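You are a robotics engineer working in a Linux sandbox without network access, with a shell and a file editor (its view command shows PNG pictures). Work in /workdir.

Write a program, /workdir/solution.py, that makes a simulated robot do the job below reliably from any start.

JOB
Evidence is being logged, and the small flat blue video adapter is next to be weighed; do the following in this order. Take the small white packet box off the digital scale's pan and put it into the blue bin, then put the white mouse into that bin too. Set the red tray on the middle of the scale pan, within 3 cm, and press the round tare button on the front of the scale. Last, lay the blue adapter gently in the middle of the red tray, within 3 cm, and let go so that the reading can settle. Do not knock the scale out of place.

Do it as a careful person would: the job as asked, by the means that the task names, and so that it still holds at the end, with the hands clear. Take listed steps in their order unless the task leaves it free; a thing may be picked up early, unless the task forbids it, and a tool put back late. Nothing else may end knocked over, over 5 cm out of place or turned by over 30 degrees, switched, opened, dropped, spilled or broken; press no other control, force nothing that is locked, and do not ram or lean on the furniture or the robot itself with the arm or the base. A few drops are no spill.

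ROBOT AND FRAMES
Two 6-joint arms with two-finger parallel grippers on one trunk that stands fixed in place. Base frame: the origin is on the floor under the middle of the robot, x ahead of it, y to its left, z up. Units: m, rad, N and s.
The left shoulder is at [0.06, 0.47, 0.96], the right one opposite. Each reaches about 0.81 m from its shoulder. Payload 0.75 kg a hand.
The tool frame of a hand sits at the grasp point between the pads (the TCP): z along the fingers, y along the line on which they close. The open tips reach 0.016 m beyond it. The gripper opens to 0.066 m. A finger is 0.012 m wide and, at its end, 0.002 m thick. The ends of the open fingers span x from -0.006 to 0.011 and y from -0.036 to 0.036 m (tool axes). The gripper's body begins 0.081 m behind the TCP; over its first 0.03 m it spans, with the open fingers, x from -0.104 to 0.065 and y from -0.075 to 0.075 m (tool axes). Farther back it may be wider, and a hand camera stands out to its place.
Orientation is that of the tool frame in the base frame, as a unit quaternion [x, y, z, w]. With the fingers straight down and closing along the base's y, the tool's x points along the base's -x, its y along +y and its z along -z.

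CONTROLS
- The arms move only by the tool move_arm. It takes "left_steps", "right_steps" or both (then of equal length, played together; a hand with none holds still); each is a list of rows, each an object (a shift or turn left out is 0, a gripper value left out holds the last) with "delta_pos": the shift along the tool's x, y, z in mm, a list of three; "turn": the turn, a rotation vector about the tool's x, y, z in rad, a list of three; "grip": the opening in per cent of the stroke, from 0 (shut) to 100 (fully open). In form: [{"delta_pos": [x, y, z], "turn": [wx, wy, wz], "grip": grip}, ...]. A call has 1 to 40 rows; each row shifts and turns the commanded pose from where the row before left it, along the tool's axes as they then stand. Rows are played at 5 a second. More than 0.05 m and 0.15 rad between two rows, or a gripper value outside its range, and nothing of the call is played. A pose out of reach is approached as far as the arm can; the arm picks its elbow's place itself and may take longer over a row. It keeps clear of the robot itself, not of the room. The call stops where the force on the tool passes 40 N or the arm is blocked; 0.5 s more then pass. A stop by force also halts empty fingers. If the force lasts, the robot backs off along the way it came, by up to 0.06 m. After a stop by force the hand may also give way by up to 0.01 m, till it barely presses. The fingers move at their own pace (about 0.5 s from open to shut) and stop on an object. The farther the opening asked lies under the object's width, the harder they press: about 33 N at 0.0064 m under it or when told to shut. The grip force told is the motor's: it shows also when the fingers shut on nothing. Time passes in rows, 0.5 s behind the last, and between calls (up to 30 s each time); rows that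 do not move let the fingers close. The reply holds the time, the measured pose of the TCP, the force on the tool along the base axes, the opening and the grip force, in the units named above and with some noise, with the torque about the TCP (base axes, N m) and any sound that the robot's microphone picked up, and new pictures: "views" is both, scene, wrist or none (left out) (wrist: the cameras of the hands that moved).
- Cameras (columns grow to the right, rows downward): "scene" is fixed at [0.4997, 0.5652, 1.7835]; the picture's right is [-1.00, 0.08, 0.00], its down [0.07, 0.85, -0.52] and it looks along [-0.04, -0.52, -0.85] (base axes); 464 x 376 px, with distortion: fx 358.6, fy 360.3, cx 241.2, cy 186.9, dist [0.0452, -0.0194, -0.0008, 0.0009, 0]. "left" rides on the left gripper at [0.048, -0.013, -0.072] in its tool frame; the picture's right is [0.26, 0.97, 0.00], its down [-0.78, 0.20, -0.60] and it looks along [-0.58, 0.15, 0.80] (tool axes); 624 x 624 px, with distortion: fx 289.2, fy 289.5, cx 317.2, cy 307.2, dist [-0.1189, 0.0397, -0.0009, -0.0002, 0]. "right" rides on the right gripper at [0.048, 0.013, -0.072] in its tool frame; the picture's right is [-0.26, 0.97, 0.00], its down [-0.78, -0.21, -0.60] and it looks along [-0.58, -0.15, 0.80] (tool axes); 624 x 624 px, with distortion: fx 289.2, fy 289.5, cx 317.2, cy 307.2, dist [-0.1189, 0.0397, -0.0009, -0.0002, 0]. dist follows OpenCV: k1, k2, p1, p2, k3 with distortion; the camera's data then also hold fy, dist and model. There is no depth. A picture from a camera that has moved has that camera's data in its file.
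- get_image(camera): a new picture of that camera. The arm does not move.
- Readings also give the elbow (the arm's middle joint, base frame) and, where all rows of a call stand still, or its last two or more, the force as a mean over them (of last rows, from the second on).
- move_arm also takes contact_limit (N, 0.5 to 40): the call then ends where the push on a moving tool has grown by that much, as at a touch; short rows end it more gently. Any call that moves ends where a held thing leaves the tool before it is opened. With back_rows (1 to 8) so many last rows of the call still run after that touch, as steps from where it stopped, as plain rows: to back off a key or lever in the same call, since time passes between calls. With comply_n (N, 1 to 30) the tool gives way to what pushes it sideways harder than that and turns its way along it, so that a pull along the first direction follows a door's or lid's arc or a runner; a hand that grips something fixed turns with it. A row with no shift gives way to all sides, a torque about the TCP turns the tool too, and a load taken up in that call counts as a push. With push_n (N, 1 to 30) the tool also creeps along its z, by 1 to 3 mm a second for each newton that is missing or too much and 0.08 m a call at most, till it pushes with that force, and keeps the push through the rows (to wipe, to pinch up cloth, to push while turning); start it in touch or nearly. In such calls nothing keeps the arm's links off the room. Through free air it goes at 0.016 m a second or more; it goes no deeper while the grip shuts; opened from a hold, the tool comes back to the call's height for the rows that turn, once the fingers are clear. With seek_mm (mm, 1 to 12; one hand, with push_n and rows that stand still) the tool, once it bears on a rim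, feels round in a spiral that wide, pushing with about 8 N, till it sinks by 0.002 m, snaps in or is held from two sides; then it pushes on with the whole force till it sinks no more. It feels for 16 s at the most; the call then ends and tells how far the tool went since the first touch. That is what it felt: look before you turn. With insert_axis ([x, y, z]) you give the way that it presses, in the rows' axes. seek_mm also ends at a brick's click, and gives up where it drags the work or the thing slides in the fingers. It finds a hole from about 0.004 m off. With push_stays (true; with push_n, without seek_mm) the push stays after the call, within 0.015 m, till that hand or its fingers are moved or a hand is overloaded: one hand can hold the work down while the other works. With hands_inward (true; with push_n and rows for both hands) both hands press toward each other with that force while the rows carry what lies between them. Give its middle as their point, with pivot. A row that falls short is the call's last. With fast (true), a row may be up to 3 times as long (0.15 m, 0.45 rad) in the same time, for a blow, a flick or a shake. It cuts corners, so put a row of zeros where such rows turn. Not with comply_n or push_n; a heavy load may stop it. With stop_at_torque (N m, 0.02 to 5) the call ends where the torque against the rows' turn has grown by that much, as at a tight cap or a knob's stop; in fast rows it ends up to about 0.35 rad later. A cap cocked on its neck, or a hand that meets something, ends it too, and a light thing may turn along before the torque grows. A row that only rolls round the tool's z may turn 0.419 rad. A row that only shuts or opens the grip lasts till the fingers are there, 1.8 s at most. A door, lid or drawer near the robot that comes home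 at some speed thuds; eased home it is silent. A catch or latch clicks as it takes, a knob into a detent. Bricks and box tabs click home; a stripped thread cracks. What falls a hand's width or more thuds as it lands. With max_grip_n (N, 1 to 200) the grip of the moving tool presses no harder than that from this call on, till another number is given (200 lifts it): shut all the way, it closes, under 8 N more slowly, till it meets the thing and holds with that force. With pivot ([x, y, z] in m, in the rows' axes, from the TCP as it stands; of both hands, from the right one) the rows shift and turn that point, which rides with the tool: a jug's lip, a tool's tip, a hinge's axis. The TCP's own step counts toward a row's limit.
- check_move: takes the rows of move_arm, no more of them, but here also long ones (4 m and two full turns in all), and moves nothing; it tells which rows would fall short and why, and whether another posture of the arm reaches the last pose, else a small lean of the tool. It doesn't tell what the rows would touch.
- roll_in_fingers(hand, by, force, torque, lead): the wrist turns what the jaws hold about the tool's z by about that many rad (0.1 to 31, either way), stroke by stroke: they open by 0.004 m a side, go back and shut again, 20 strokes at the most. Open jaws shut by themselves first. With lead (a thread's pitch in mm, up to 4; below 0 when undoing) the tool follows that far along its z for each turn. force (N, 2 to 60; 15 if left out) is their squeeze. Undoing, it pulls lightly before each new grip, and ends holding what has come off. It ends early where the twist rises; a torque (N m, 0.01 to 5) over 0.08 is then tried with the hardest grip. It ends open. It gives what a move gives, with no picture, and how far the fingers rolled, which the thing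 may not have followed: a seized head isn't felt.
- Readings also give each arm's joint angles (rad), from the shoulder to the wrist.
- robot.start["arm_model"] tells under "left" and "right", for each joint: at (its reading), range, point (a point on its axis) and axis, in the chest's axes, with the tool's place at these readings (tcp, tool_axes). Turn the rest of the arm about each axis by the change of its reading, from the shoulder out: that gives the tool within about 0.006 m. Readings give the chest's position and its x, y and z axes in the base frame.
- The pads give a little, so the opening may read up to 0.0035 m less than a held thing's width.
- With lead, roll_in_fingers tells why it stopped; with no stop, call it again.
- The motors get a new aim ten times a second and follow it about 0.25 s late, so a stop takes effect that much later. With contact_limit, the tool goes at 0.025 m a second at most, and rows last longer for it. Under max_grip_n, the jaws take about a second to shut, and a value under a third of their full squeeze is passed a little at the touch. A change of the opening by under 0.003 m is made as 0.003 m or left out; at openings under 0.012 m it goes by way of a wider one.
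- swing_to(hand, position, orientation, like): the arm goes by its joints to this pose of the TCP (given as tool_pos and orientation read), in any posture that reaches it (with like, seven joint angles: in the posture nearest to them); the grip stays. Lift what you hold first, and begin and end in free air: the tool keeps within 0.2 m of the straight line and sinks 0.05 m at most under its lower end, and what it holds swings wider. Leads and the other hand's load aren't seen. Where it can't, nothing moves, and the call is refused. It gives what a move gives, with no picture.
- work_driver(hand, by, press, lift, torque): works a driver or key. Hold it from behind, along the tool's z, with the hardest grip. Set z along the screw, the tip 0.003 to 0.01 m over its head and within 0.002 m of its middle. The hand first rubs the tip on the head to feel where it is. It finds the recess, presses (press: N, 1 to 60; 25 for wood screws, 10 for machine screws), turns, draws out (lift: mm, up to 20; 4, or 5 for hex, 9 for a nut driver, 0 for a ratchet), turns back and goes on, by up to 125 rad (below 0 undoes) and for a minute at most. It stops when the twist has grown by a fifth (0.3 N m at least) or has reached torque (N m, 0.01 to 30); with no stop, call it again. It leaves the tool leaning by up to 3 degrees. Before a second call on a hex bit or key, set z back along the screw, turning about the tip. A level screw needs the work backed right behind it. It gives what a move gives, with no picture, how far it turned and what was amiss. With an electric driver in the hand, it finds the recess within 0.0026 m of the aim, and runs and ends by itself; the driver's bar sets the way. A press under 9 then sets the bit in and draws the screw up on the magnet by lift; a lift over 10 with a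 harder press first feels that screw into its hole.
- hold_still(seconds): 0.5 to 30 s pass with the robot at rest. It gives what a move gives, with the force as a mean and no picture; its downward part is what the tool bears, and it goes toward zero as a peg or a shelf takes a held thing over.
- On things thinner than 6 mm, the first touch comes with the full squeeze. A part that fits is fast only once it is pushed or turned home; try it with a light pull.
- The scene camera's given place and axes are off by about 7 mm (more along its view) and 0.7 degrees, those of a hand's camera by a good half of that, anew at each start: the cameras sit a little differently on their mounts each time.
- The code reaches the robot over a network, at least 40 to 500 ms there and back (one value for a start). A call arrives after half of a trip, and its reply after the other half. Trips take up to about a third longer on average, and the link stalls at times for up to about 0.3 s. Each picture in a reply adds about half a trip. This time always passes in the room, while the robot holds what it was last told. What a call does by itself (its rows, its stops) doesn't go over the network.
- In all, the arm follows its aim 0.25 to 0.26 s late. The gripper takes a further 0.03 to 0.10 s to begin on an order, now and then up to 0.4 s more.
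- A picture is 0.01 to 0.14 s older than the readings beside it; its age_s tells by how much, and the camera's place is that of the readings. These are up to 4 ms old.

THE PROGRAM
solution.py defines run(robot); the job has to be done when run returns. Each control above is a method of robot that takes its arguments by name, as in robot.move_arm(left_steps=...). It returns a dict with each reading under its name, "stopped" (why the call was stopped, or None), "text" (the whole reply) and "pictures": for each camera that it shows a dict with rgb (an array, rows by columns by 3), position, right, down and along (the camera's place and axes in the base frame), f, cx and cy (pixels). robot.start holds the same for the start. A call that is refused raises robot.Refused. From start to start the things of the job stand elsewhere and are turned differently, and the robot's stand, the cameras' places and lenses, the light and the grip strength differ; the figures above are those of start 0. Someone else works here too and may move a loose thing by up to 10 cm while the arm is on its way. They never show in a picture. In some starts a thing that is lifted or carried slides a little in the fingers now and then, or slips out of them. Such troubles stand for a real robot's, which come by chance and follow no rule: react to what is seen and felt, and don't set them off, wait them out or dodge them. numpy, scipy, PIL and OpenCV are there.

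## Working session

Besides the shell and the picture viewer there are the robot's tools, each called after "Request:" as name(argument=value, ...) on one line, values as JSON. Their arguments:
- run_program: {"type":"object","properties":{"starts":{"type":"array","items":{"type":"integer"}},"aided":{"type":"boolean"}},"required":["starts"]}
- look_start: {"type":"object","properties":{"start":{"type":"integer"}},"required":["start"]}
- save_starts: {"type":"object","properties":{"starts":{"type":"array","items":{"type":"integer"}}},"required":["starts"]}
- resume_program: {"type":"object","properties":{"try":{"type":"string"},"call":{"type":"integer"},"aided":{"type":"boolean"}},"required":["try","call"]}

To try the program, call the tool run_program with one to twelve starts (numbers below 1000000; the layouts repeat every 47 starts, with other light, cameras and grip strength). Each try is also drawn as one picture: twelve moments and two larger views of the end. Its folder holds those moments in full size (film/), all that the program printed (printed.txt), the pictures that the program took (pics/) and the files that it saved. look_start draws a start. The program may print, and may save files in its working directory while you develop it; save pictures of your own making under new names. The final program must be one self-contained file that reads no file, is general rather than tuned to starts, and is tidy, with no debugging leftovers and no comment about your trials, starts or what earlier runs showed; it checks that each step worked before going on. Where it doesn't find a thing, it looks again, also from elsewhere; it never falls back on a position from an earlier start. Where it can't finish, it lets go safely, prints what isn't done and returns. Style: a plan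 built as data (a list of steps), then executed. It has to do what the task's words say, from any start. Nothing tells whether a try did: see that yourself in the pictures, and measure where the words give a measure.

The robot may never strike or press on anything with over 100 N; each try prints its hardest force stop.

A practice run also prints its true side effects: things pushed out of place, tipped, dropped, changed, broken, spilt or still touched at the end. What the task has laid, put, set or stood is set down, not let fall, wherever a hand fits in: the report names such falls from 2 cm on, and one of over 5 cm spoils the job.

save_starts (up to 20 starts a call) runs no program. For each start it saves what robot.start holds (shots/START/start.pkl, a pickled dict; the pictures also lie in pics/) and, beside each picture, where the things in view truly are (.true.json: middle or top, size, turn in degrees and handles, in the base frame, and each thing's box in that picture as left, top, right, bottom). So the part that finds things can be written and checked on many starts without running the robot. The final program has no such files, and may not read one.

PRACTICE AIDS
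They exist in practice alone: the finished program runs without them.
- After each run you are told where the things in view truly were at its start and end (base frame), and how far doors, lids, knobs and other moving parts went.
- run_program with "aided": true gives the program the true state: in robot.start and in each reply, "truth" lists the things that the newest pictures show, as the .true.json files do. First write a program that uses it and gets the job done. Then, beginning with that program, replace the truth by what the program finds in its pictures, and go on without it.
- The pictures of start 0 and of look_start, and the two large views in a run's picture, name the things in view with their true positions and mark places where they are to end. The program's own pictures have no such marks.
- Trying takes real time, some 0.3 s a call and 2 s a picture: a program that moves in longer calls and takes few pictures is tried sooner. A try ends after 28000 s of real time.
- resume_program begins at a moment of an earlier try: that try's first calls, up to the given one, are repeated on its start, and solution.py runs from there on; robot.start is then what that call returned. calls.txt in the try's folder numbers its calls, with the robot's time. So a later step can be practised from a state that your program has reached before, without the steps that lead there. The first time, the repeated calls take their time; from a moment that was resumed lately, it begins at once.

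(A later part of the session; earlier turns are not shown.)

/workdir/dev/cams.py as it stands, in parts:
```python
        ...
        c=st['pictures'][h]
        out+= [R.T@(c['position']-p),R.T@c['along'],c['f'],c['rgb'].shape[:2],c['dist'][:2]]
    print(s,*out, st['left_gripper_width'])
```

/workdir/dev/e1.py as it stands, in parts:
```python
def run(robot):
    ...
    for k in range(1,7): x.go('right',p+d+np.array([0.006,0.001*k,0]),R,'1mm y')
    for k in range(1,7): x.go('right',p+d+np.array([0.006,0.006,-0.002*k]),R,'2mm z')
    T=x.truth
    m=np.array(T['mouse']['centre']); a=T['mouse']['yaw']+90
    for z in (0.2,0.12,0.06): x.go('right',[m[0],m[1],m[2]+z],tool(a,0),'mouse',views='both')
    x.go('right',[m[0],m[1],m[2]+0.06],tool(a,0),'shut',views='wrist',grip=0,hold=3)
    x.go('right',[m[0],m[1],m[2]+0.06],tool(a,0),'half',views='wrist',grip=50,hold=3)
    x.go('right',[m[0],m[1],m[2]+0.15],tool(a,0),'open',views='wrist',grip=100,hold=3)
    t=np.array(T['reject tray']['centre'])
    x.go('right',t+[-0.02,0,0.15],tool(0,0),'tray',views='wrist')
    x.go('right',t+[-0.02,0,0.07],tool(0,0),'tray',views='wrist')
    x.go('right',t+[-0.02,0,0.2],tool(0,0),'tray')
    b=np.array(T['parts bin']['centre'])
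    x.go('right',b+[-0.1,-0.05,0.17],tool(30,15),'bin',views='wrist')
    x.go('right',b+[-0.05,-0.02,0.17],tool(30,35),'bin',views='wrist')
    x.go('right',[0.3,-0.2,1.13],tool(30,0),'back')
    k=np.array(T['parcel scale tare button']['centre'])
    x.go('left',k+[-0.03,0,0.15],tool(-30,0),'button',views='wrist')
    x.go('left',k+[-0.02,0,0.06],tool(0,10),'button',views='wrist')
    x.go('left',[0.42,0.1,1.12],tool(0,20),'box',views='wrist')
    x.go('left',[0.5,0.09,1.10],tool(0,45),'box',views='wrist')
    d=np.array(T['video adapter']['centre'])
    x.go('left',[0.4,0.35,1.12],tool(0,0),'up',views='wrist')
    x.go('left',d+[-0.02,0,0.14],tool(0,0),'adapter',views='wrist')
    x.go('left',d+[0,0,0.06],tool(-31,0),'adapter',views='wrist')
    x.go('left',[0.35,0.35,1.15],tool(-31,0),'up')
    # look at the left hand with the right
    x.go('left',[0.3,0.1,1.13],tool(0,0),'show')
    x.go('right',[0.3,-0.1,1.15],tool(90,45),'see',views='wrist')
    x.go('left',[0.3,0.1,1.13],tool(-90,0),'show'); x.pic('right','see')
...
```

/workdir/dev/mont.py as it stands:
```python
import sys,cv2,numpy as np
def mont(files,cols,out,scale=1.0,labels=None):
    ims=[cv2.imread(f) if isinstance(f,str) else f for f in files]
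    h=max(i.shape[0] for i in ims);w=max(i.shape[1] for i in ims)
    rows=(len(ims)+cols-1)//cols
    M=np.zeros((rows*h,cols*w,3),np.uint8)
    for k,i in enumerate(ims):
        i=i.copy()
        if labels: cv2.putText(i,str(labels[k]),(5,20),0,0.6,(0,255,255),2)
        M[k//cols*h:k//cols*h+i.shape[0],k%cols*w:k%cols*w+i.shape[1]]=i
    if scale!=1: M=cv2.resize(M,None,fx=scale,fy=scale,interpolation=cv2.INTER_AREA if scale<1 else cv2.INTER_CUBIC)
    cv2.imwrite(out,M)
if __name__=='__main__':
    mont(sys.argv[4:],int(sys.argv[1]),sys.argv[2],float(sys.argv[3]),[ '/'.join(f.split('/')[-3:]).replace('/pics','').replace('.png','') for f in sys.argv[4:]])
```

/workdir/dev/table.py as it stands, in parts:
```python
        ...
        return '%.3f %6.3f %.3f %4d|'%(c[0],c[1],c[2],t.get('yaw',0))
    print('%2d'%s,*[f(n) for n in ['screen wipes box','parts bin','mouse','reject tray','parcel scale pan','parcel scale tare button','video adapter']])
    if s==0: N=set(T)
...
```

View /workdir/dev/m1.png

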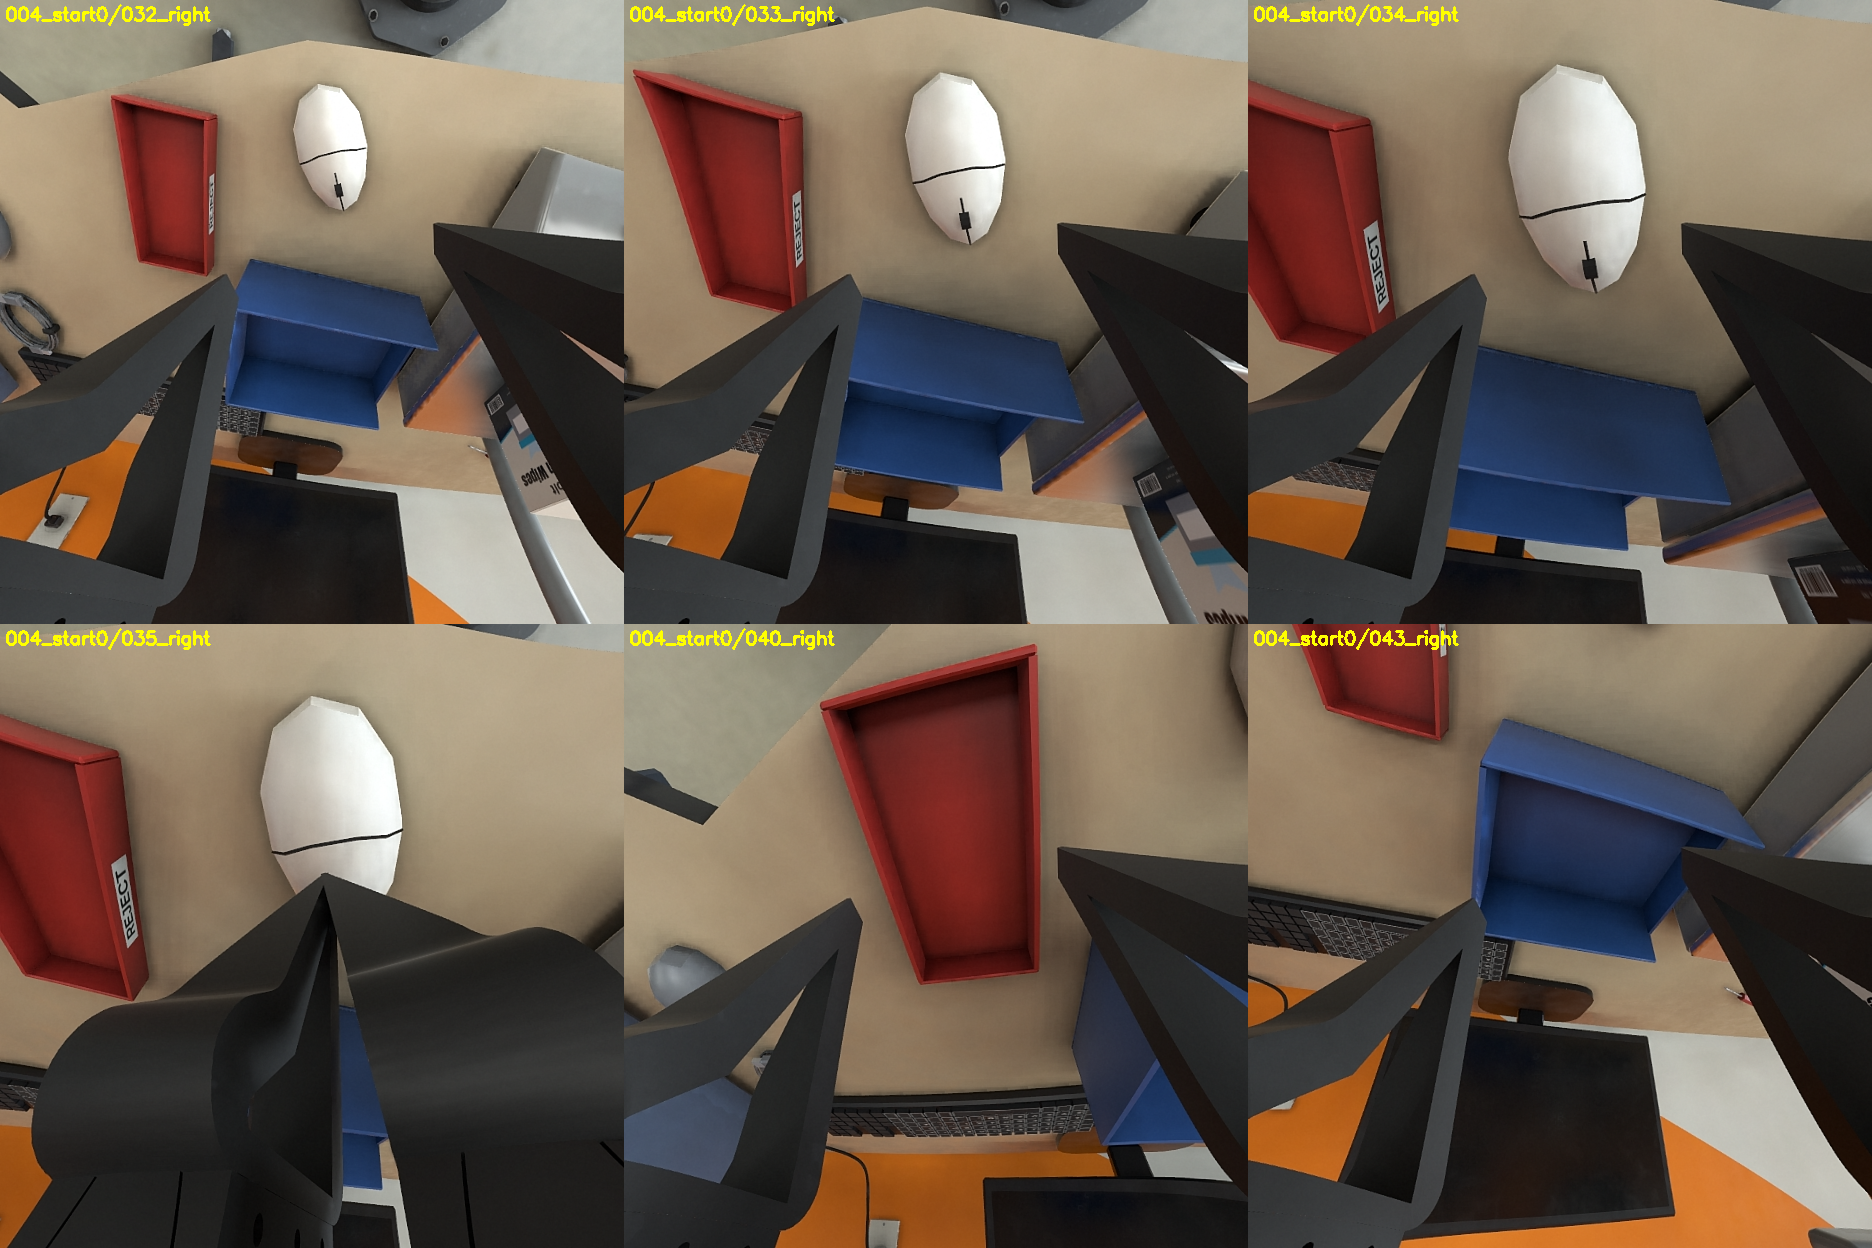

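View /workdir/dev/m2.png

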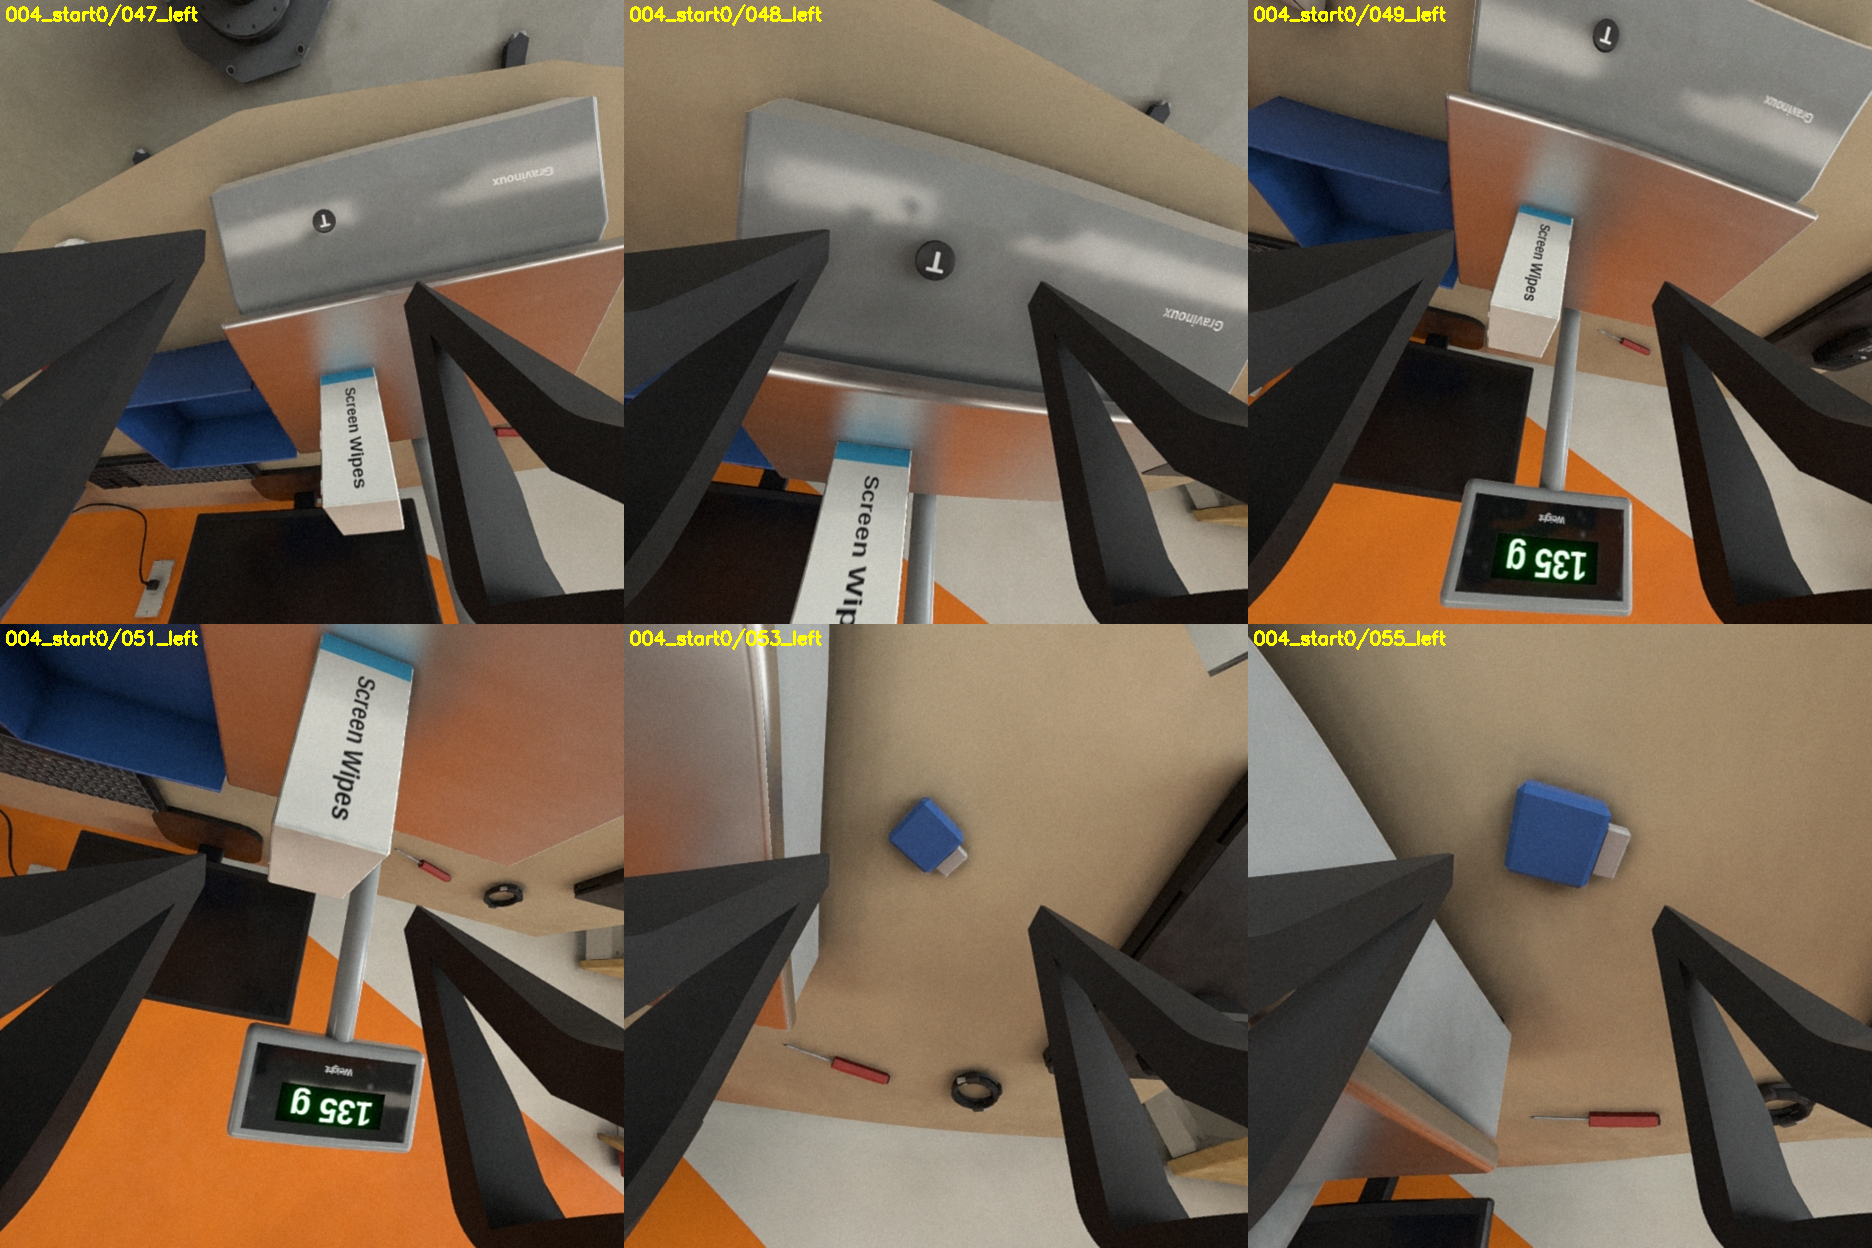

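```bash
cd /workdir; R=runs/004_start0/pics; python3 - <<'E'
import cv2,numpy as np
R='/workdir/runs/004_start0/pics/'
g=lambda i:(255*(i/255.)**0.6).astype(np.uint8)
cv2.imwrite('/workdir/dev/m1.png',np.hstack([g(cv2.imread(R+f)) for f in ['059_right.png','062_right.png','065_right.png']]))
E
tail -n +20 runs/004_start0/calls.txt | tr '\n' ';'
```

```text
20 19.4 s move_arm;21 20.3 s move_arm;22 21.3 s move_arm;23 22.3 s move_arm;24 23.2 s move_arm;25 24.2 s move_arm;26 25.1 s move_arm;27 26.1 s move_arm;28 27.7 s move_arm;29 29.3 s move_arm;30 30.8 s move_arm;31 33.0 s move_arm;32 34.9 s move_arm;33 37.0 s move_arm;34 39.1 s move_arm;35 40.6 s move_arm;36 42.5 s move_arm;37 44.5 s move_arm;38 46.0 s move_arm;39 48.9 s move_arm;40 50.9 s move_arm;41 52.8 s move_arm;42 54.9 s move_arm;43 56.6 s move_arm;44 59.5 s move_arm;45 61.8 s move_arm;46 63.7 s move_arm;47 66.8 s move_arm;48 69.4 s move_arm;49 72.4 s move_arm;50 76.1 s move_arm;51 76.3 s get_image;52 79.6 s move_arm;53 79.9 s get_image;
```

View /workdir/dev/m1.png

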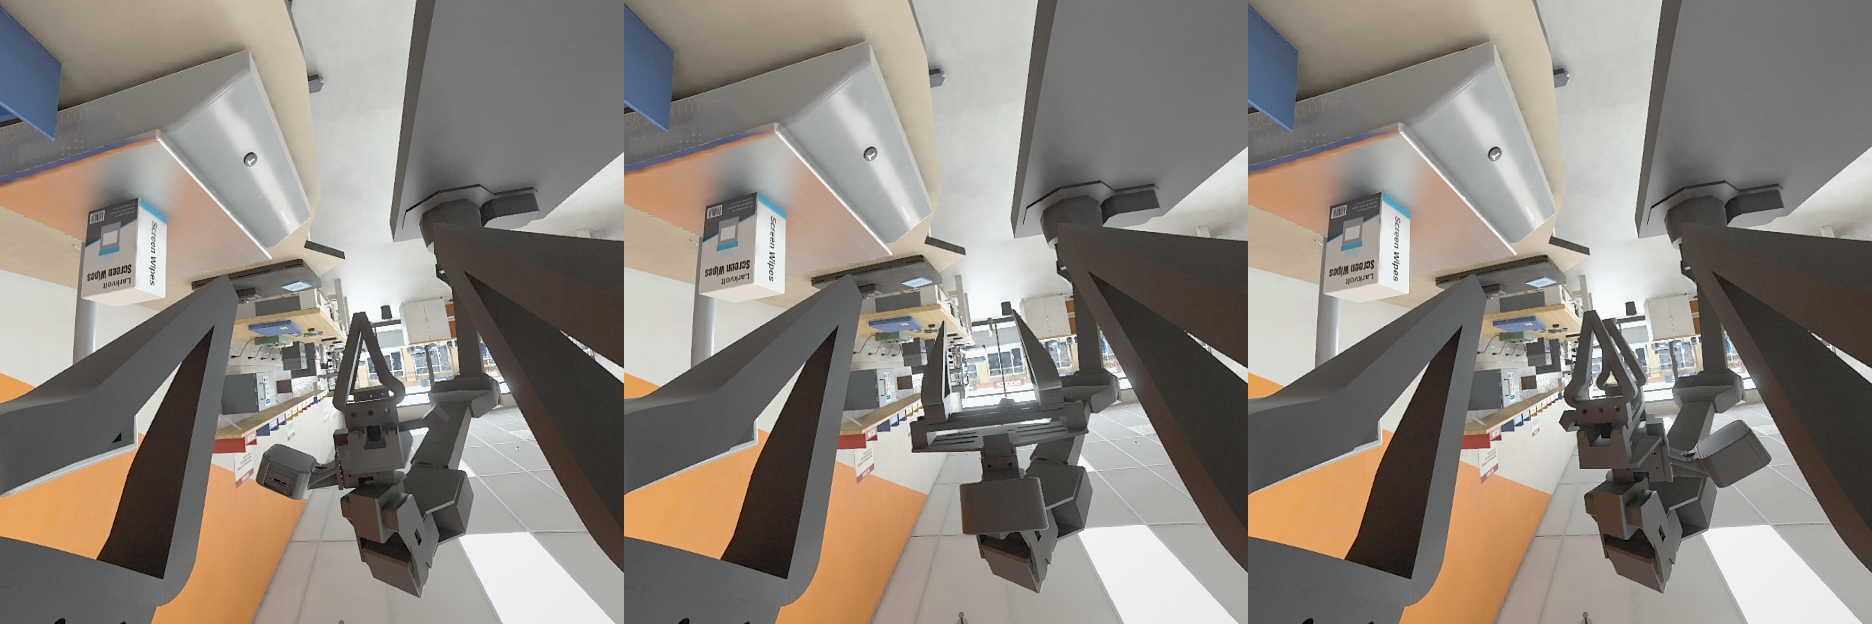

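```bash
cd /workdir; cat > dev/geo.py <<'E'
import pickle,numpy as np,cv2,json
from scipy.spatial.transform import Rotation as Rot
np.set_printoptions(precision=4,suppress=True,linewidth=200)
def camR(c):
    M=np.column_stack([c['right'],c['down'],c['along']]);u,_,v=np.linalg.svd(M);return u@v
def proj(c,P,R=None,p=None):
    R=camR(c) if R is None else R; p=c['position'] if p is None else p
    Q=(np.asarray(P,float)-p)@R
    x=Q[...,0]/Q[...,2];y=Q[...,1]/Q[...,2];k1,k2,p1,p2,_=c['dist'];r=x*x+y*y;g=1+k1*r+k2*r*r
    return np.stack([c['f']*(x*g+2*p1*x*y+p2*(r+2*x*x))+c['cx'],c['fy']*(y*g+p1*(r+2*y*y)+2*p2*x*y)+c['cy']],-1)
def rays(c,uv,R=None):
    R=camR(c) if R is None else R
    K=np.array([[c['f'],0,c['cx']],[0,c['fy'],c['cy']],[0,0,1]])
    n=cv2.undistortPointsIter(np.asarray(uv,float).reshape(-1,1,2),K,np.asarray(c['dist']),None,None,(3,30,1e-9)).reshape(-1,2)
    return np.column_stack([n,np.ones(len(n))])@R.T
def pose(rep,h): return np.array(rep[h+'_tool_pos']),Rot.from_quat(rep[h+'_orientation']).as_matrix()
def load(run): return pickle.load(open(f'/workdir/runs/{run}/log.pkl','rb'))
E
cat > dev/grip.py <<'E'
from geo import *
L=load('004_start0')
ims=[]
idx=[i for i,l in enumerate(L) if l[0]=='see']
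for k,i in enumerate(idx):
    c=L[i][1]['pictures']['right']; rep=L[i][1] if k==0 else L[i-1][1]
    p,R=pose(rep,'left')
    u=np.arange(-0.13,0.13,0.0004);z=np.arange(-0.24,0.04,0.0004)
    U,Z=np.meshgrid(u,z)
    P=np.stack([U,0*U,Z],-1) if k!=1 else np.stack([0*U,U,Z],-1)
    uv=proj(c,P@R.T+p).astype(np.float32)
    im=cv2.remap((255*(c['rgb']/255.)**0.55).astype(np.uint8)[...,::-1].copy(),uv[...,0],uv[...,1],cv2.INTER_CUBIC)
    for a in np.arange(-0.12,0.13,0.02):
        x=int((a+0.13)/0.0004);cv2.line(im,(x,0),(x,700),(0,255,0) if abs(a)>1e-6 else (0,0,255),1);cv2.putText(im,'%d'%round(a*1000),(x,12),0,0.4,(0,0,255))
    for a in np.arange(-0.24,0.04,0.02):
        x=int((a+0.24)/0.0004);cv2.line(im,(0,x),(700,x),(0,255,0) if abs(a)>1e-6 else (0,0,255),1);cv2.putText(im,'%d'%round(a*1000),(0,x),0,0.4,(0,0,255))
    ims.append(im); print(R.T@(c['position']-p))
cv2.imwrite('m1.png',np.hstack(ims))
E
cd dev; python3 grip.py
```

```text
[ 0.0121 -0.2897 -0.0333]
[-0.2891 -0.0142 -0.0353]
[-0.0632  0.2818 -0.0351]
```

View /workdir/dev/m1.png

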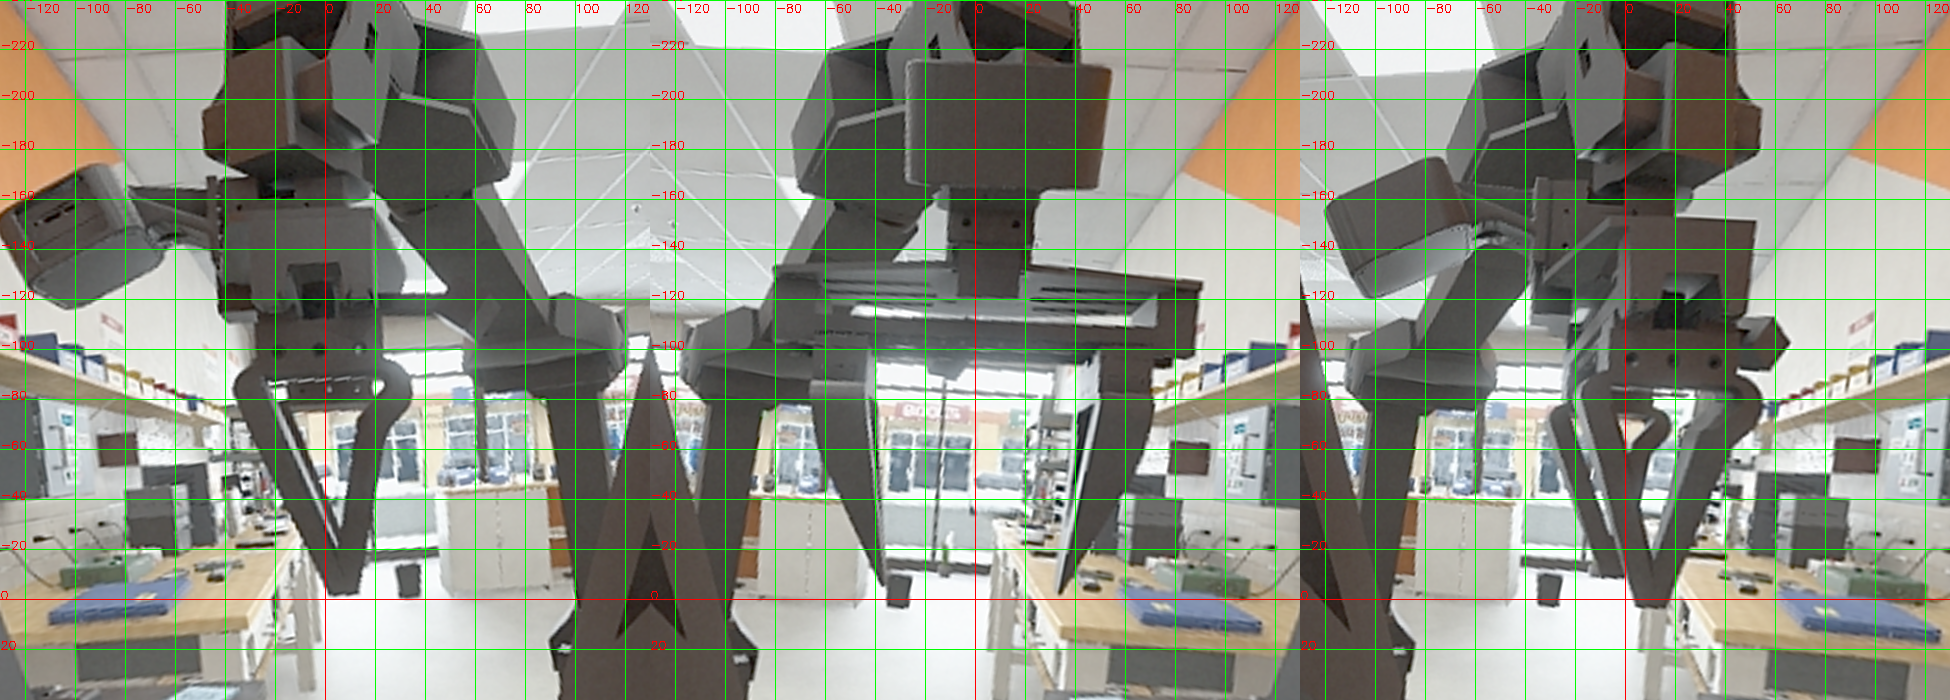

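```bash
cd /workdir/dev; cat > kin.py <<'E'
import numpy as np
from scipy.spatial.transform import Rotation as Rot
L1,L2,L3,BEND=0.3059,0.300,0.1997,0.1974
SH={'left':np.array([0.06,0.47,0.96]),'right':np.array([0.06,-0.47,0.96])}
def rz(a): c,s=np.cos(a),np.sin(a); return np.array([[c,-s,0],[s,c,0],[0,0,1]])
def ry(a): c,s=np.cos(a),np.sin(a); return np.array([[c,0,s],[0,1,0],[-s,0,c]])
def fk(h,q):
    m=1 if h=='right' else -1
    A=rz(m*q[0]); e=SH[h]+A@ry(q[1]+BEND)[:,2]*L1
    B=A@ry(q[1]+q[2]); w=e+B[:,2]*L2
    R=B@rz(m*q[3])@ry(q[4])@rz(m*q[5])
    return w+R[:,2]*L3,R
def ik(h,p,R):
    m=1 if h=='right' else -1
    w=p-R[:,2]*L3-SH[h]; d=np.linalg.norm(w)
    az=np.arctan2(w[1],w[0]); b=np.arccos(np.clip((d*d-L1*L1-L2*L2)/(2*L1*L2),-1,1))
    u=np.arctan2(np.hypot(w[0],w[1]),w[2])-np.arctan2(L2*np.sin(b),L1+L2*np.cos(b))
    q1,q2=u-BEND,b+BEND
    M=(rz(az)@ry(q1+q2)).T@R
    return np.array([m*az,q1,q2,m*np.arctan2(M[1,2],M[0,2]),np.arccos(M[2,2]),m*np.arctan2(M[2,1],-M[2,0])])
E
cat > jerr.py <<'E'
from geo import *
from kin import *
L=load('004_start0');prev={}
for tag,rep,c in L:
    if c is None: continue
    h,p,R=c
    q=np.delete(rep[h+'_joint angles'],2)
    pf,Rf=fk(h,q); pm,Rm=pose(rep,h)
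    qc=ik(h,p,R); qm=ik(h,pm,Rm)
    print('%-8s'%tag,h[0],'fk',np.round((pf-pm)*1000,1),'dq',np.round((qc-prev.get(h,qc))*1000).astype(int),'err',np.round((q-qc)*1000).astype(int))
    prev[h]=qc
E
python3 jerr.py
```

```text
zero     r fk [ 0.4  0.4 -0.5] dq [0 0 0 0 0 0] err [ 0  3 -4  0  4 -1]
zero     r fk [ 0.4  0.5 -0.1] dq [0 0 0 0 0 0] err [ 0  3 -6  0  4 -1]
zero     r fk [ 0.4  0.5 -0.2] dq [0 0 0 0 0 0] err [ 0  3 -6  0  4 -1]
step     r fk [ 0.3 -0.  -0.2] dq [ -93  183 -312   -1  129  -94] err [  2  -2 -12   1  10   4]
step     r fk [0.3 0.4 0.1] dq [ -67 -250  416   -1 -166  -68] err [  0  31 -21   2  10   2]
step     r fk [0.2 0.4 0. ] dq [   0  -59  260    0 -202    0] err [ -2  31 -16   2   9  -2]
step     r fk [-0.3  0.3  0.5] dq [   0   59 -260    0  202    0] err [ -2 -11   7   2  -3  -2]
zero     r fk [-0.   0.7 -0.5] dq [0 0 0 0 0 0] err [-2 -7  2  2  0 -2]
1mm x    r fk [ 0.1  0.8 -0.4] dq [-2  3 -5  0  2 -2] err [ 0 -7  2  2  0  0]
1mm x    r fk [-0.3  0.4 -0.5] dq [-2  3 -5  0  2 -2] err [  2 -10   6   2   0   2]
1mm x    r fk [ 0.3  0.2 -0. ] dq [-2  3 -5  0  2 -2] err [  0 -11   7   2  -1   1]
1mm x    r fk [ 0.7  0.1 -0.3] dq [-2  3 -5  0  2 -2] err [ 1 -7 -2  2  3  1]
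1mm x    r fk [ 0.2  0.5 -0.5] dq [-2  3 -5  0  2 -2] err [ 0 -8 -1  2  3  0]
1mm x    r fk [0.3 0.2 0. ] dq [-2  3 -5  0  2 -2] err [ 0 -8  0  2  2  0]
1mm y    r fk [ 0.1  0.3 -0.4] dq [ 1  4 -6  0  2  1] err [-1 -8  1  2  2 -1]
1mm y    r fk [ 0.3  0.5 -0.4] dq [ 1  4 -6  0  2  1] err [ -3 -11   5   2   0  -3]
1mm y    r fk [ 0.5  0.3 -0.4] dq [ 1  4 -6  0  2  1] err [-4 -8  1  2  1 -4]
1mm y    r fk [ 0.7  0.3 -0.3] dq [ 1  4 -6  0  2  1] err [-6 -8  1  2  0 -6]
1mm y    r fk [ 0.3  0.2 -0.3] dq [ 1  4 -6  0  2  1] err [-5 -9  4  2  0 -7]
1mm y    r fk [-0.3  0.3 -0. ] dq [ 1  4 -6  0  2  1] err [ -5 -10   5   2   0  -7]
2mm z    r fk [ 0.4  0.5 -0.4] dq [  0  -4  14   0 -10   0] err [ -5  -4 -11   2   7  -7]
2mm z    r fk [ 0.7  0.4 -0.5] dq [ 0 -4 13  0 -9  0] err [ -5   0 -14   2   8  -7]
2mm z    r fk [ 0.2  0.2 -0.2] dq [ 0 -4 13  0 -9  0] err [ -4   3 -14   2  10  -7]
2mm z    r fk [-0.   0.3 -0.1] dq [ 0 -4 13  0 -9  0] err [ -4   7 -19   2  11  -7]
2mm z    r fk [ 0.   0.3 -0. ] dq [ 0 -4 13  0 -9  0] err [ -4  11 -10   2   7  -7]
2mm z    r fk [0.4 0.4 0.2] dq [ 0 -3 12  0 -9  0] err [ -4  14 -16   2   9  -7]
mouse    r fk [ 0.4 -0.2  0.6] dq [-174   82  107    0 -201 -643] err [ -1 -18   4   3  -4   7]
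mouse    r fk [ 0.4  0.1 -0.3] dq [   0   -4  275    0 -270    0] err [-2 -7 -7  3  2  2]
mouse    r fk [ 0.4 -0.  -0.5] dq [   0   45  133    0 -178    0] err [ -2 -12  -4   3   0   2]
shut     r fk [ 0.2  0.3 -0. ] dq [0 0 0 0 0 0] err [-4 -5 -4  7  6 -2]
half     r fk [ 0.6  0.2 -0.8] dq [0 0 0 0 0 0] err [-4 -3 -4  3  2  0]
open     r fk [-0.1  0.5 -0.4] dq [   0  -53 -221    0  273    0] err [-4 23  9  7 -6  0]
tray     r fk [0.6 0.4 0.2] dq [-336 -117  195    0  -77  135] err [  0  30 -10  12   3  -7]
tray     r fk [ 0.5  0.  -0.1] dq [   0   61  183    0 -244    0] err [ -2  -7 -11  12   8  -7]
tray     r fk [ 0.4 -0.1 -0.2] dq [   0  -64 -345    0  409    0] err [-7 26 13 12 -6 -7]
bin      r fk [ 0.3 -0.2 -0.2] dq [ 191  307 -478  -13  -91 -334] err [-8 -6  3 10  7  3]
bin      r fk [-0.   0.5 -0.3] dq [   2  -50  184  -21 -483   11] err [ -6  36 -14  13  19 -10]
back     r fk [0.5 0.2 0.7] dq [ 269 -494  351   34  753  262] err [ -8  19  -9  -3  -5 -14]
button   l fk [-0.2 -0.3 -0.7] dq [0 0 0 0 0 0] err [ 1 -9  6 -3  5  4]
button   l fk [ 0.4 -0.   0.2] dq [  41  -58  405 -145 -450  598] err [ -5  28  -7   7   3 -12]
box      l fk [ 0.1 -0.8 -0.4] dq [ -18   90 -643 -130  430 -122] err [  5 -16  25   6 -14   9]
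box      l fk [ 0. -1.  0.] dq [   1  -25  270 -358 -496  148] err [  4  10 -20  13  17  -5]
up       l fk [ 0.8  0.3 -0.1] dq [-565 -433  355  633  556 -640] err [ -2  26  -7   5 -10  -4]
adapter  l fk [ 0.1 -0.2 -0.2] dq [-167  428 -168    0 -260 -167] err [-1 -7  8  9  5 -6]
adapter  l fk [ 0.   0.5 -0.1] dq [  -7  121   68    0 -189 -548] err [  1  -2 -13  12   9   2]
up       l fk [ 0.6 -0.1 -0.7] dq [ 227 -683  153    0  530  227] err [-13  18  16  12 -11  -8]
show     l fk [ 0.4 -0.1 -0.3] dq [ 603  473 -562    0   89 1144] err [ -2 -21  26  -2 -17  -4]
see      r fk [0.3 0.3 0.2] dq [  -83  -123   275   600  -678 -1240] err [-2 -4  1 -1  5  3]
show     l fk [ 0.1  0.  -0. ] dq [    0     0     0     0     0 -1571] err [ 2 -7  2 -5  1  4]
show     l fk [ 0.4 -0.4 -0.5] dq [    0     0     0     0     0 -1396] err [ 2 -5  0 -2 -1  5]
```

```bash
cd /workdir/dev; cat > fit0.py <<'E'
from geo import *
from scipy.spatial import ConvexHull
from scipy.ndimage import map_coordinates
def rz(a): c,s=np.cos(a),np.sin(a); return np.array([[c,-s,0],[s,c,0],[0,0,1]])
def block(x0,x1,y0,y1,z0,z1): return np.array([[x,y,z] for x in(x0,x1) for y in(y0,y1) for z in(z0,z1)],float)
def loop(P): return [(P[i],P[(i+1)%len(P)]) for i in range(len(P))]
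def rect(a,b,z,x=0,y=0): return [(x-a,y-b,z),(x+a,y-b,z),(x+a,y+b,z),(x-a,y+b,z)]
def boxedges(a,b,z0,z1,x=0,y=0):
    lo,hi=rect(a,b,z0,x,y),rect(a,b,z1,x,y); return loop(lo)+loop(hi)+list(zip(lo,hi))
G0=dict(tw=0.004,bw=0.003,low=0.055,fx=-0.2,fz=0.04,sx=-0.116,sz=0.09,bx=0.12,sy=0.16,z0=0.008,pa=0.11,pb=0.148,pz=0.105,px=0.14,pr=0.012,
        dx0=0.11,dz0=0.30,dx1=0.13,dz1=0.42,dy=0.09,br=0.009,ay=-0.006)
def shapes(g):
    S={}
    a,b,h,w=0.08,0.04,0.025,g['tw']
    S['reject tray']=([block(-a,a,-b,-b+w,0,h),block(-a,a,b-w,b,0,h),block(-a,-a+w,-b,b,0,h),block(a-w,a,-b,b,0,h),block(-a,a,-b,b,0,0.005)],boxedges(a,b,0,h))
    a,b,h,w,l=0.085,0.105,0.09,g['bw'],g['low']
    lo,hi=rect(a,b,0),rect(a,b,h)
    S['parts bin']=([block(-a,a,-b,-b+w,0,l),block(-a,a,b-w,b,0,h),block(-a,-a+w,-b,b,0,h),block(a-w,a,-b,b,0,h),block(-a,a,-b,b,0,0.005)],loop(lo)+loop(hi)[1:]+list(zip(lo,hi))+[((-a,-b,l),(a,-b,l))])
    S['screen wipes box']=([block(-.0375,.0375,-.025,.025,0,0.11)],boxedges(.0375,.025,0,0.11))
    S['video adapter']=([block(-.02,.02,-.02+g['ay'],.02+g['ay'],0,0.016)],boxedges(.02,.02,0,0.016,0,g['ay']))
    y=g['sy']; prof=[(g['fx'],g['z0']),(g['fx'],g['fz']),(g['sx'],g['sz']),(g['bx'],g['sz']),(g['bx'],g['z0'])]
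    Lf=[(x,y,z) for x,z in prof];Rt=[(x,-y,z) for x,z in prof]
    disp=[(g['dx0'],-g['dy'],g['dz0']),(g['dx0'],g['dy'],g['dz0']),(g['dx1'],g['dy'],g['dz1']),(g['dx1'],-g['dy'],g['dz1'])]
    t=np.linspace(0,2*np.pi,9)[:-1]
    btn=np.array([-0.164,-0.06,0.066])+g['br']*(np.outer(np.cos(t),[0.86,0,0.51])+np.outer(np.sin(t),[0,1,0]))
    S['parcel scale pan']=([np.array(Lf+Rt),block(-g['pa'],g['pa'],-g['pb'],g['pb'],g['pz']-0.006,g['pz']),np.vstack([disp,np.array(disp)+[0.03,0,0]]),block(g['px']-.01,g['px']+.01,-.01,.01,0,0.3)],
        loop(Lf)+loop(Rt)+list(zip(Lf,Rt))+loop(rect(g['pa'],g['pb'],g['pz']))+loop(disp)+loop(list(btn)))
    return S
def truth_poses(things):
    out={}
    for t in things:
        n=t['name']
        if n=='parcel scale': out['parcel scale pan']=(np.array([t['centre'][0]+0.02,t['centre'][1],0.84]),rz(np.radians(t['yaw']+90)))
        elif 'foot_top_z' in t: out[n]=(np.array([*t['centre'][:2],t['foot_top_z'][0]]),rz(np.radians(t['yaw'])))
    return out
S0=shapes(G0)
def samples(g,poses,step=0.006):
    S=shapes(g);P=[];T=[];sol=[];lab=[]
    for n,(p,R) in poses.items():
        if n not in S: continue
        sol+=[v@R.T+p for v in S[n][0]]
        for k,((a,b),(a0,b0)) in enumerate(zip(S[n][1],S0[n][1])):
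            a,b=np.array(a),np.array(b);m=max(1,int(np.linalg.norm(np.array(b0)-a0)/step))
            s=(np.arange(m)+.5)/m
            P.append((a+np.outer(s,b-a))@R.T+p);T.append(np.tile(R@(b-a)/np.linalg.norm(b-a),(m,1)));lab+=[(n,k)]*m
    return np.vstack(P),np.vstack(T),sol,lab
def hidden(eye,P,sol):
    hid=np.zeros(len(P),bool);D=P-eye
    for v in sol:
        E=ConvexHull(v).equations;a=E[:,:3]@eye+E[:,3]+0.0006;b=D@E[:,:3].T
        with np.errstate(divide='ignore',invalid='ignore'): t=-a/b
        hid|=np.maximum(np.where(b<0,t,0).max(1),0)<np.minimum(np.where(b>0,t,1).min(1),1)
    return hid
def finger_solids(width):
    out=[]
    for s in(-1,1):
        w=width/2
        out.append(np.array([[x*a,s*(w+y),z] for a,y,z in[(0.008,-0.002,0.018),(0.008,0.004,0.018),(0.036,0.0,-0.06),(0.036,0.03,-0.06),(0.03,0,-0.09),(0.03,0.03,-0.09)] for x in(-1,1)]))
    return out
def edge_maps(rgb):
    im=cv2.GaussianBlur(np.sqrt(rgb.astype(np.float32)/255),(0,0),1.0)
    gx,gy=cv2.Sobel(im,-1,1,0)/8,cv2.Sobel(im,-1,0,1)/8
    M=[]
    for a in np.arange(8)*np.pi/8:
        al=np.linalg.norm(gx*np.cos(a)+gy*np.sin(a),axis=2);ac=np.linalg.norm(-gx*np.sin(a)+gy*np.cos(a),axis=2)
        m=np.maximum(al-2*ac,0);m=m/(m+0.01)
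        M.append(cv2.GaussianBlur(cv2.dilate(m,np.ones((3,3))),(0,0),1.5))
    return np.array(M),im
def moved(c,d):
    R=Rot.from_rotvec(d[:3]).as_matrix();return R@camR(c),c['position']+d[3:]
def visible(c,d,P,sol,toolpose=None,width=0.066):
    R,p=moved(c,d);Q=(P-p)@R;uv=proj(c,P,R,p);H,W=c['rgb'].shape[:2]
    ok=(Q[:,2]>0.02)&(np.hypot(Q[:,0],Q[:,1])<1.8*Q[:,2])&(uv>3).all(1)&(uv[:,0]<W-4)&(uv[:,1]<H-4)&~hidden(p,P,sol)
    if toolpose is not None:
        tp,tR=toolpose;dR=Rot.from_rotvec(d[:3]).as_matrix()
        ok&=~hidden(p,P,[(v@tR.T+tp-c['position'])@dR.T+p for v in finger_solids(width)])
    return ok
def normals(c,d,P,T):
    R,p=moved(c,d);uv=proj(c,P,R,p);t=proj(c,P+1e-4*T,R,p)-uv;t/=np.linalg.norm(t,axis=1)[:,None];return uv,np.c_[-t[:,1],t[:,0]]
def jac(c,d,P):
    uv=proj(c,P,*moved(c,d));return np.stack([(proj(c,P,*moved(c,d+1e-5*e))-uv)/1e-5 for e in np.eye(6)],-1)
def search(im,uv,n,r):
    s=np.arange(-r-1,r+1.01,0.5);q=(uv[:,None]+s[None,:,None]*n[:,None]).astype(np.float32)
    v=cv2.remap(im,q[...,0],q[...,1],cv2.INTER_LINEAR,borderMode=cv2.BORDER_REPLICATE)
    g=np.linalg.norm(v[:,2:]-v[:,:-2],axis=2);s=s[1:-1]
    pk=(g[:,1:-1]>=g[:,2:])&(g[:,1:-1]>=g[:,:-2]);sc=pk*g[:,1:-1]/(g[:,1:-1]+0.03)*np.exp(-0.5*(s[1:-1]/r)**2)
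    k=sc.argmax(1)+1;i=np.arange(len(k));a,b,c=g[i,k-1],g[i,k],g[i,k+1]
    return s[k]+0.5*np.clip((a-c)/(2*(a-2*b+c)-1e-9),-.5,.5),np.where(sc.max(1)>0,b/(b+0.02),0)*(b>0.008)
def align(c,g,poses,toolpose=None,width=0.066,span=7,sp=0.012):
    P,T,sol,lab=samples(g,poses);M,im=edge_maps(c['rgb']);d=np.zeros(6);H,W=im.shape[:2]
    ok=visible(c,d,P,sol,toolpose,width)
    if ok.sum()<30: return None
    idx=np.flatnonzero(ok)[::max(1,ok.sum()//300)]
    uv,n=normals(c,d,P[idx],T[idx]);b=np.round(np.arctan2(n[:,1],n[:,0])/(np.pi/8)).astype(int)%8
    J=jac(c,d,P[idx])[...,:3]@camR(c)
    a=np.radians(np.arange(-span,span+.1,span/12));C=np.array(np.meshgrid(a,a,a[::3])).reshape(3,-1).T
    q=np.round(uv[None]+np.einsum('nij,cj->cni',J,C)).astype(int)
    sc=M[b[None],q[...,1].clip(0,H-1),q[...,0].clip(0,W-1)].mean(1)
    d[:3]=camR(c)@C[sc.argmax()]
    prior=np.array([np.radians(span/2)]*3+[sp]*3)
    for r in(10,8,6,4,4,3,3,2,2):
        ok=visible(c,d,P,sol,toolpose,width);uv,n=normals(c,d,P[ok],T[ok]);e,w=search(im,uv,n,r)
        A=np.einsum('ni,nij->nj',n,jac(c,d,P[ok]));dd=np.zeros(6)
        for _ in range(5):
            ww=w/(1+((e-A@dd)/(r/4))**2)**2/4
            dd=np.linalg.solve(A.T@(A*ww[:,None])+np.diag(prior**-2.),A.T@(ww*e)-d/prior**2)
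        d=d+dd
    return dict(d=d,ok=ok,e=e,w=w,n=n,uv=uv,score=np.mean((np.abs(e)<1)*(w>0)),lab=lab,P=P)
def draw(c,f,z=1):
    im=cv2.resize(c['rgb'][...,::-1],None,fx=z,fy=z,interpolation=cv2.INTER_CUBIC)
    for u,e,w in zip(f['uv'],f['e'],f['w']): cv2.circle(im,tuple(np.round((u+.5)*z-.5).astype(int)),1,(0,255,0) if abs(e)<1 and w>0 else (255,0,255),-1)
    return im
E
cat > t1.py <<'E'
from fit0 import *
from mont import mont
L=load('004_start0');T={}
for l in L:
    for t in l[1].get('truth',[]): T[t['name']]=t
poses=truth_poses(T.values());ims=[];labs=[]
for i,(tag,rep,cmd) in enumerate(L):
    for h,c in rep.get('pictures',{}).items():
        if h=='scene' or h+'_tool_pos' not in rep: continue
        tp=pose(rep,h);f=align(c,G0,poses,tp,rep[h+'_gripper_width'])
        if f is None: continue
        d=f['d'];dR=Rot.from_rotvec(d[:3]).as_matrix()
        dt=dR@(tp[0]-c['position'])+c['position']+d[3:]-tp[0]
        print(i,'%-8s'%tag,h[0],'rot',np.round(np.degrees(d[:3]),1),'in tool',np.round(np.degrees(tp[1].T@d[:3]),1),'tcp',np.round(dt*1000,1),'score %.2f'%f['score'],f['ok'].sum())
        ims.append(draw(c,f));labs.append(str(i)+h)
k=[2,10,12,14,15,21]
mont([ims[i] for i in k],3,'m1.png',1,[labs[i] for i in k])
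E
time python3 t1.py
```

```text
0 start    r rot [-1.5 -2.6  1. ] in tool [ 1.5 -2.6 -1. ] tcp [ 4.1 -4.  -4.1] score 0.57 454
0 start    l rot [-1.8 -0.1  0.1] in tool [ 1.8 -0.1 -0.1] tcp [ 2.5 -0.5 -3.8] score 0.55 433
28 mouse    r rot [-3.1 -3.4  1.6] in tool [ 4.3 -1.6 -1.6] tcp [-0.2 -1.4 -7.1] score 0.60 394
29 mouse    r rot [-3.6 -2.8  3.1] in tool [ 4.5 -0.8 -3.2] tcp [ 5.   3.9 -1.3] score 0.68 324
30 mouse    r rot [-3.3 -2.   3.1] in tool [ 3.8 -0.3 -3.1] tcp [ 4.5  3.7 -2. ] score 0.64 246
31 shut     r rot [-1.8 -1.7  2.6] in tool [ 2.4 -0.7 -2.6] tcp [4.1 7.1 3.4] score 0.57 76
32 half     r rot [-2.7 -2.   3.2] in tool [ 3.3 -0.6 -3.3] tcp [ 4.8 -1.6 -6.1] score 0.72 136
33 open     r rot [-3.2 -2.3  2.6] in tool [ 3.9 -0.6 -2.5] tcp [-0.5  1.7 -4.3] score 0.53 323
34 tray     r rot [-2.8 -0.4  3.5] in tool [ 2.9 -0.4 -3.4] tcp [ 2.7 -5.9 -0.5] score 0.94 123
35 tray     r rot [-3.8 -1.   3.4] in tool [ 3.8 -1.  -3.5] tcp [ 0.8 -5.6  0.7] score 0.84 116
37 bin      r rot [-3.1 -1.4  1.2] in tool [ 3.   0.3 -2.1] tcp [ 1.3 -4.2  0.2] score 0.56 242
38 bin      r rot [-3.1 -1.4  1.6] in tool [ 1.9  0.4 -3.2] tcp [1.8 2.1 1. ] score 0.44 165
40 button   l rot [ 1.6 -0.8  1. ] in tool [-1.8  0.1 -1. ] tcp [ 1.3 -2.6 -4.9] score 0.52 521
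41 button   l rot [-0.2  1.  -0.4] in tool [0.3 1.  0.4] tcp [ 3.  -0.3 -0.2] score 0.67 234
42 box      l rot [0.9 0.1 0.7] in tool [-1.1  0.1 -0.3] tcp [ 2.2 -3.9 -1. ] score 0.44 569
43 box      l rot [ 1.3  1.6 -0.8] in tool [-0.4  1.6  1.5] tcp [-0.3 -1.9 -3.6] score 0.39 324
44 up       l rot [ 1.4 -1.3  0.4] in tool [-1.4 -1.3 -0.4] tcp [4.1 1.4 2.1] score 0.64 356
45 adapter  l rot [ 4.7 -0.1  0.1] in tool [-4.7 -0.1 -0.1] tcp [ 3.7  5.1 -0.2] score 0.62 86
46 adapter  l rot [ 6.1 -1.3  1.3] in tool [-5.9  1.9 -1.3] tcp [ 2.5 10.6 -1.7] score 0.55 116
49 see      r rot [-5.9 -3.9  0.7] in tool [ 2.3  5.9 -3.3] tcp [-5.6  1.2 -3.4] score 0.45 556Traceback (most recent call last):
  File "/workdir/dev/t1.py", line 17, in <module>
    mont([ims[i] for i in k],3,'m1.png',1,[labs[i] for i in k])
          ~~~^^^
IndexError: list index out of range

real	0m6.933s
user	0m6.223s
sys	0m0.789s
```

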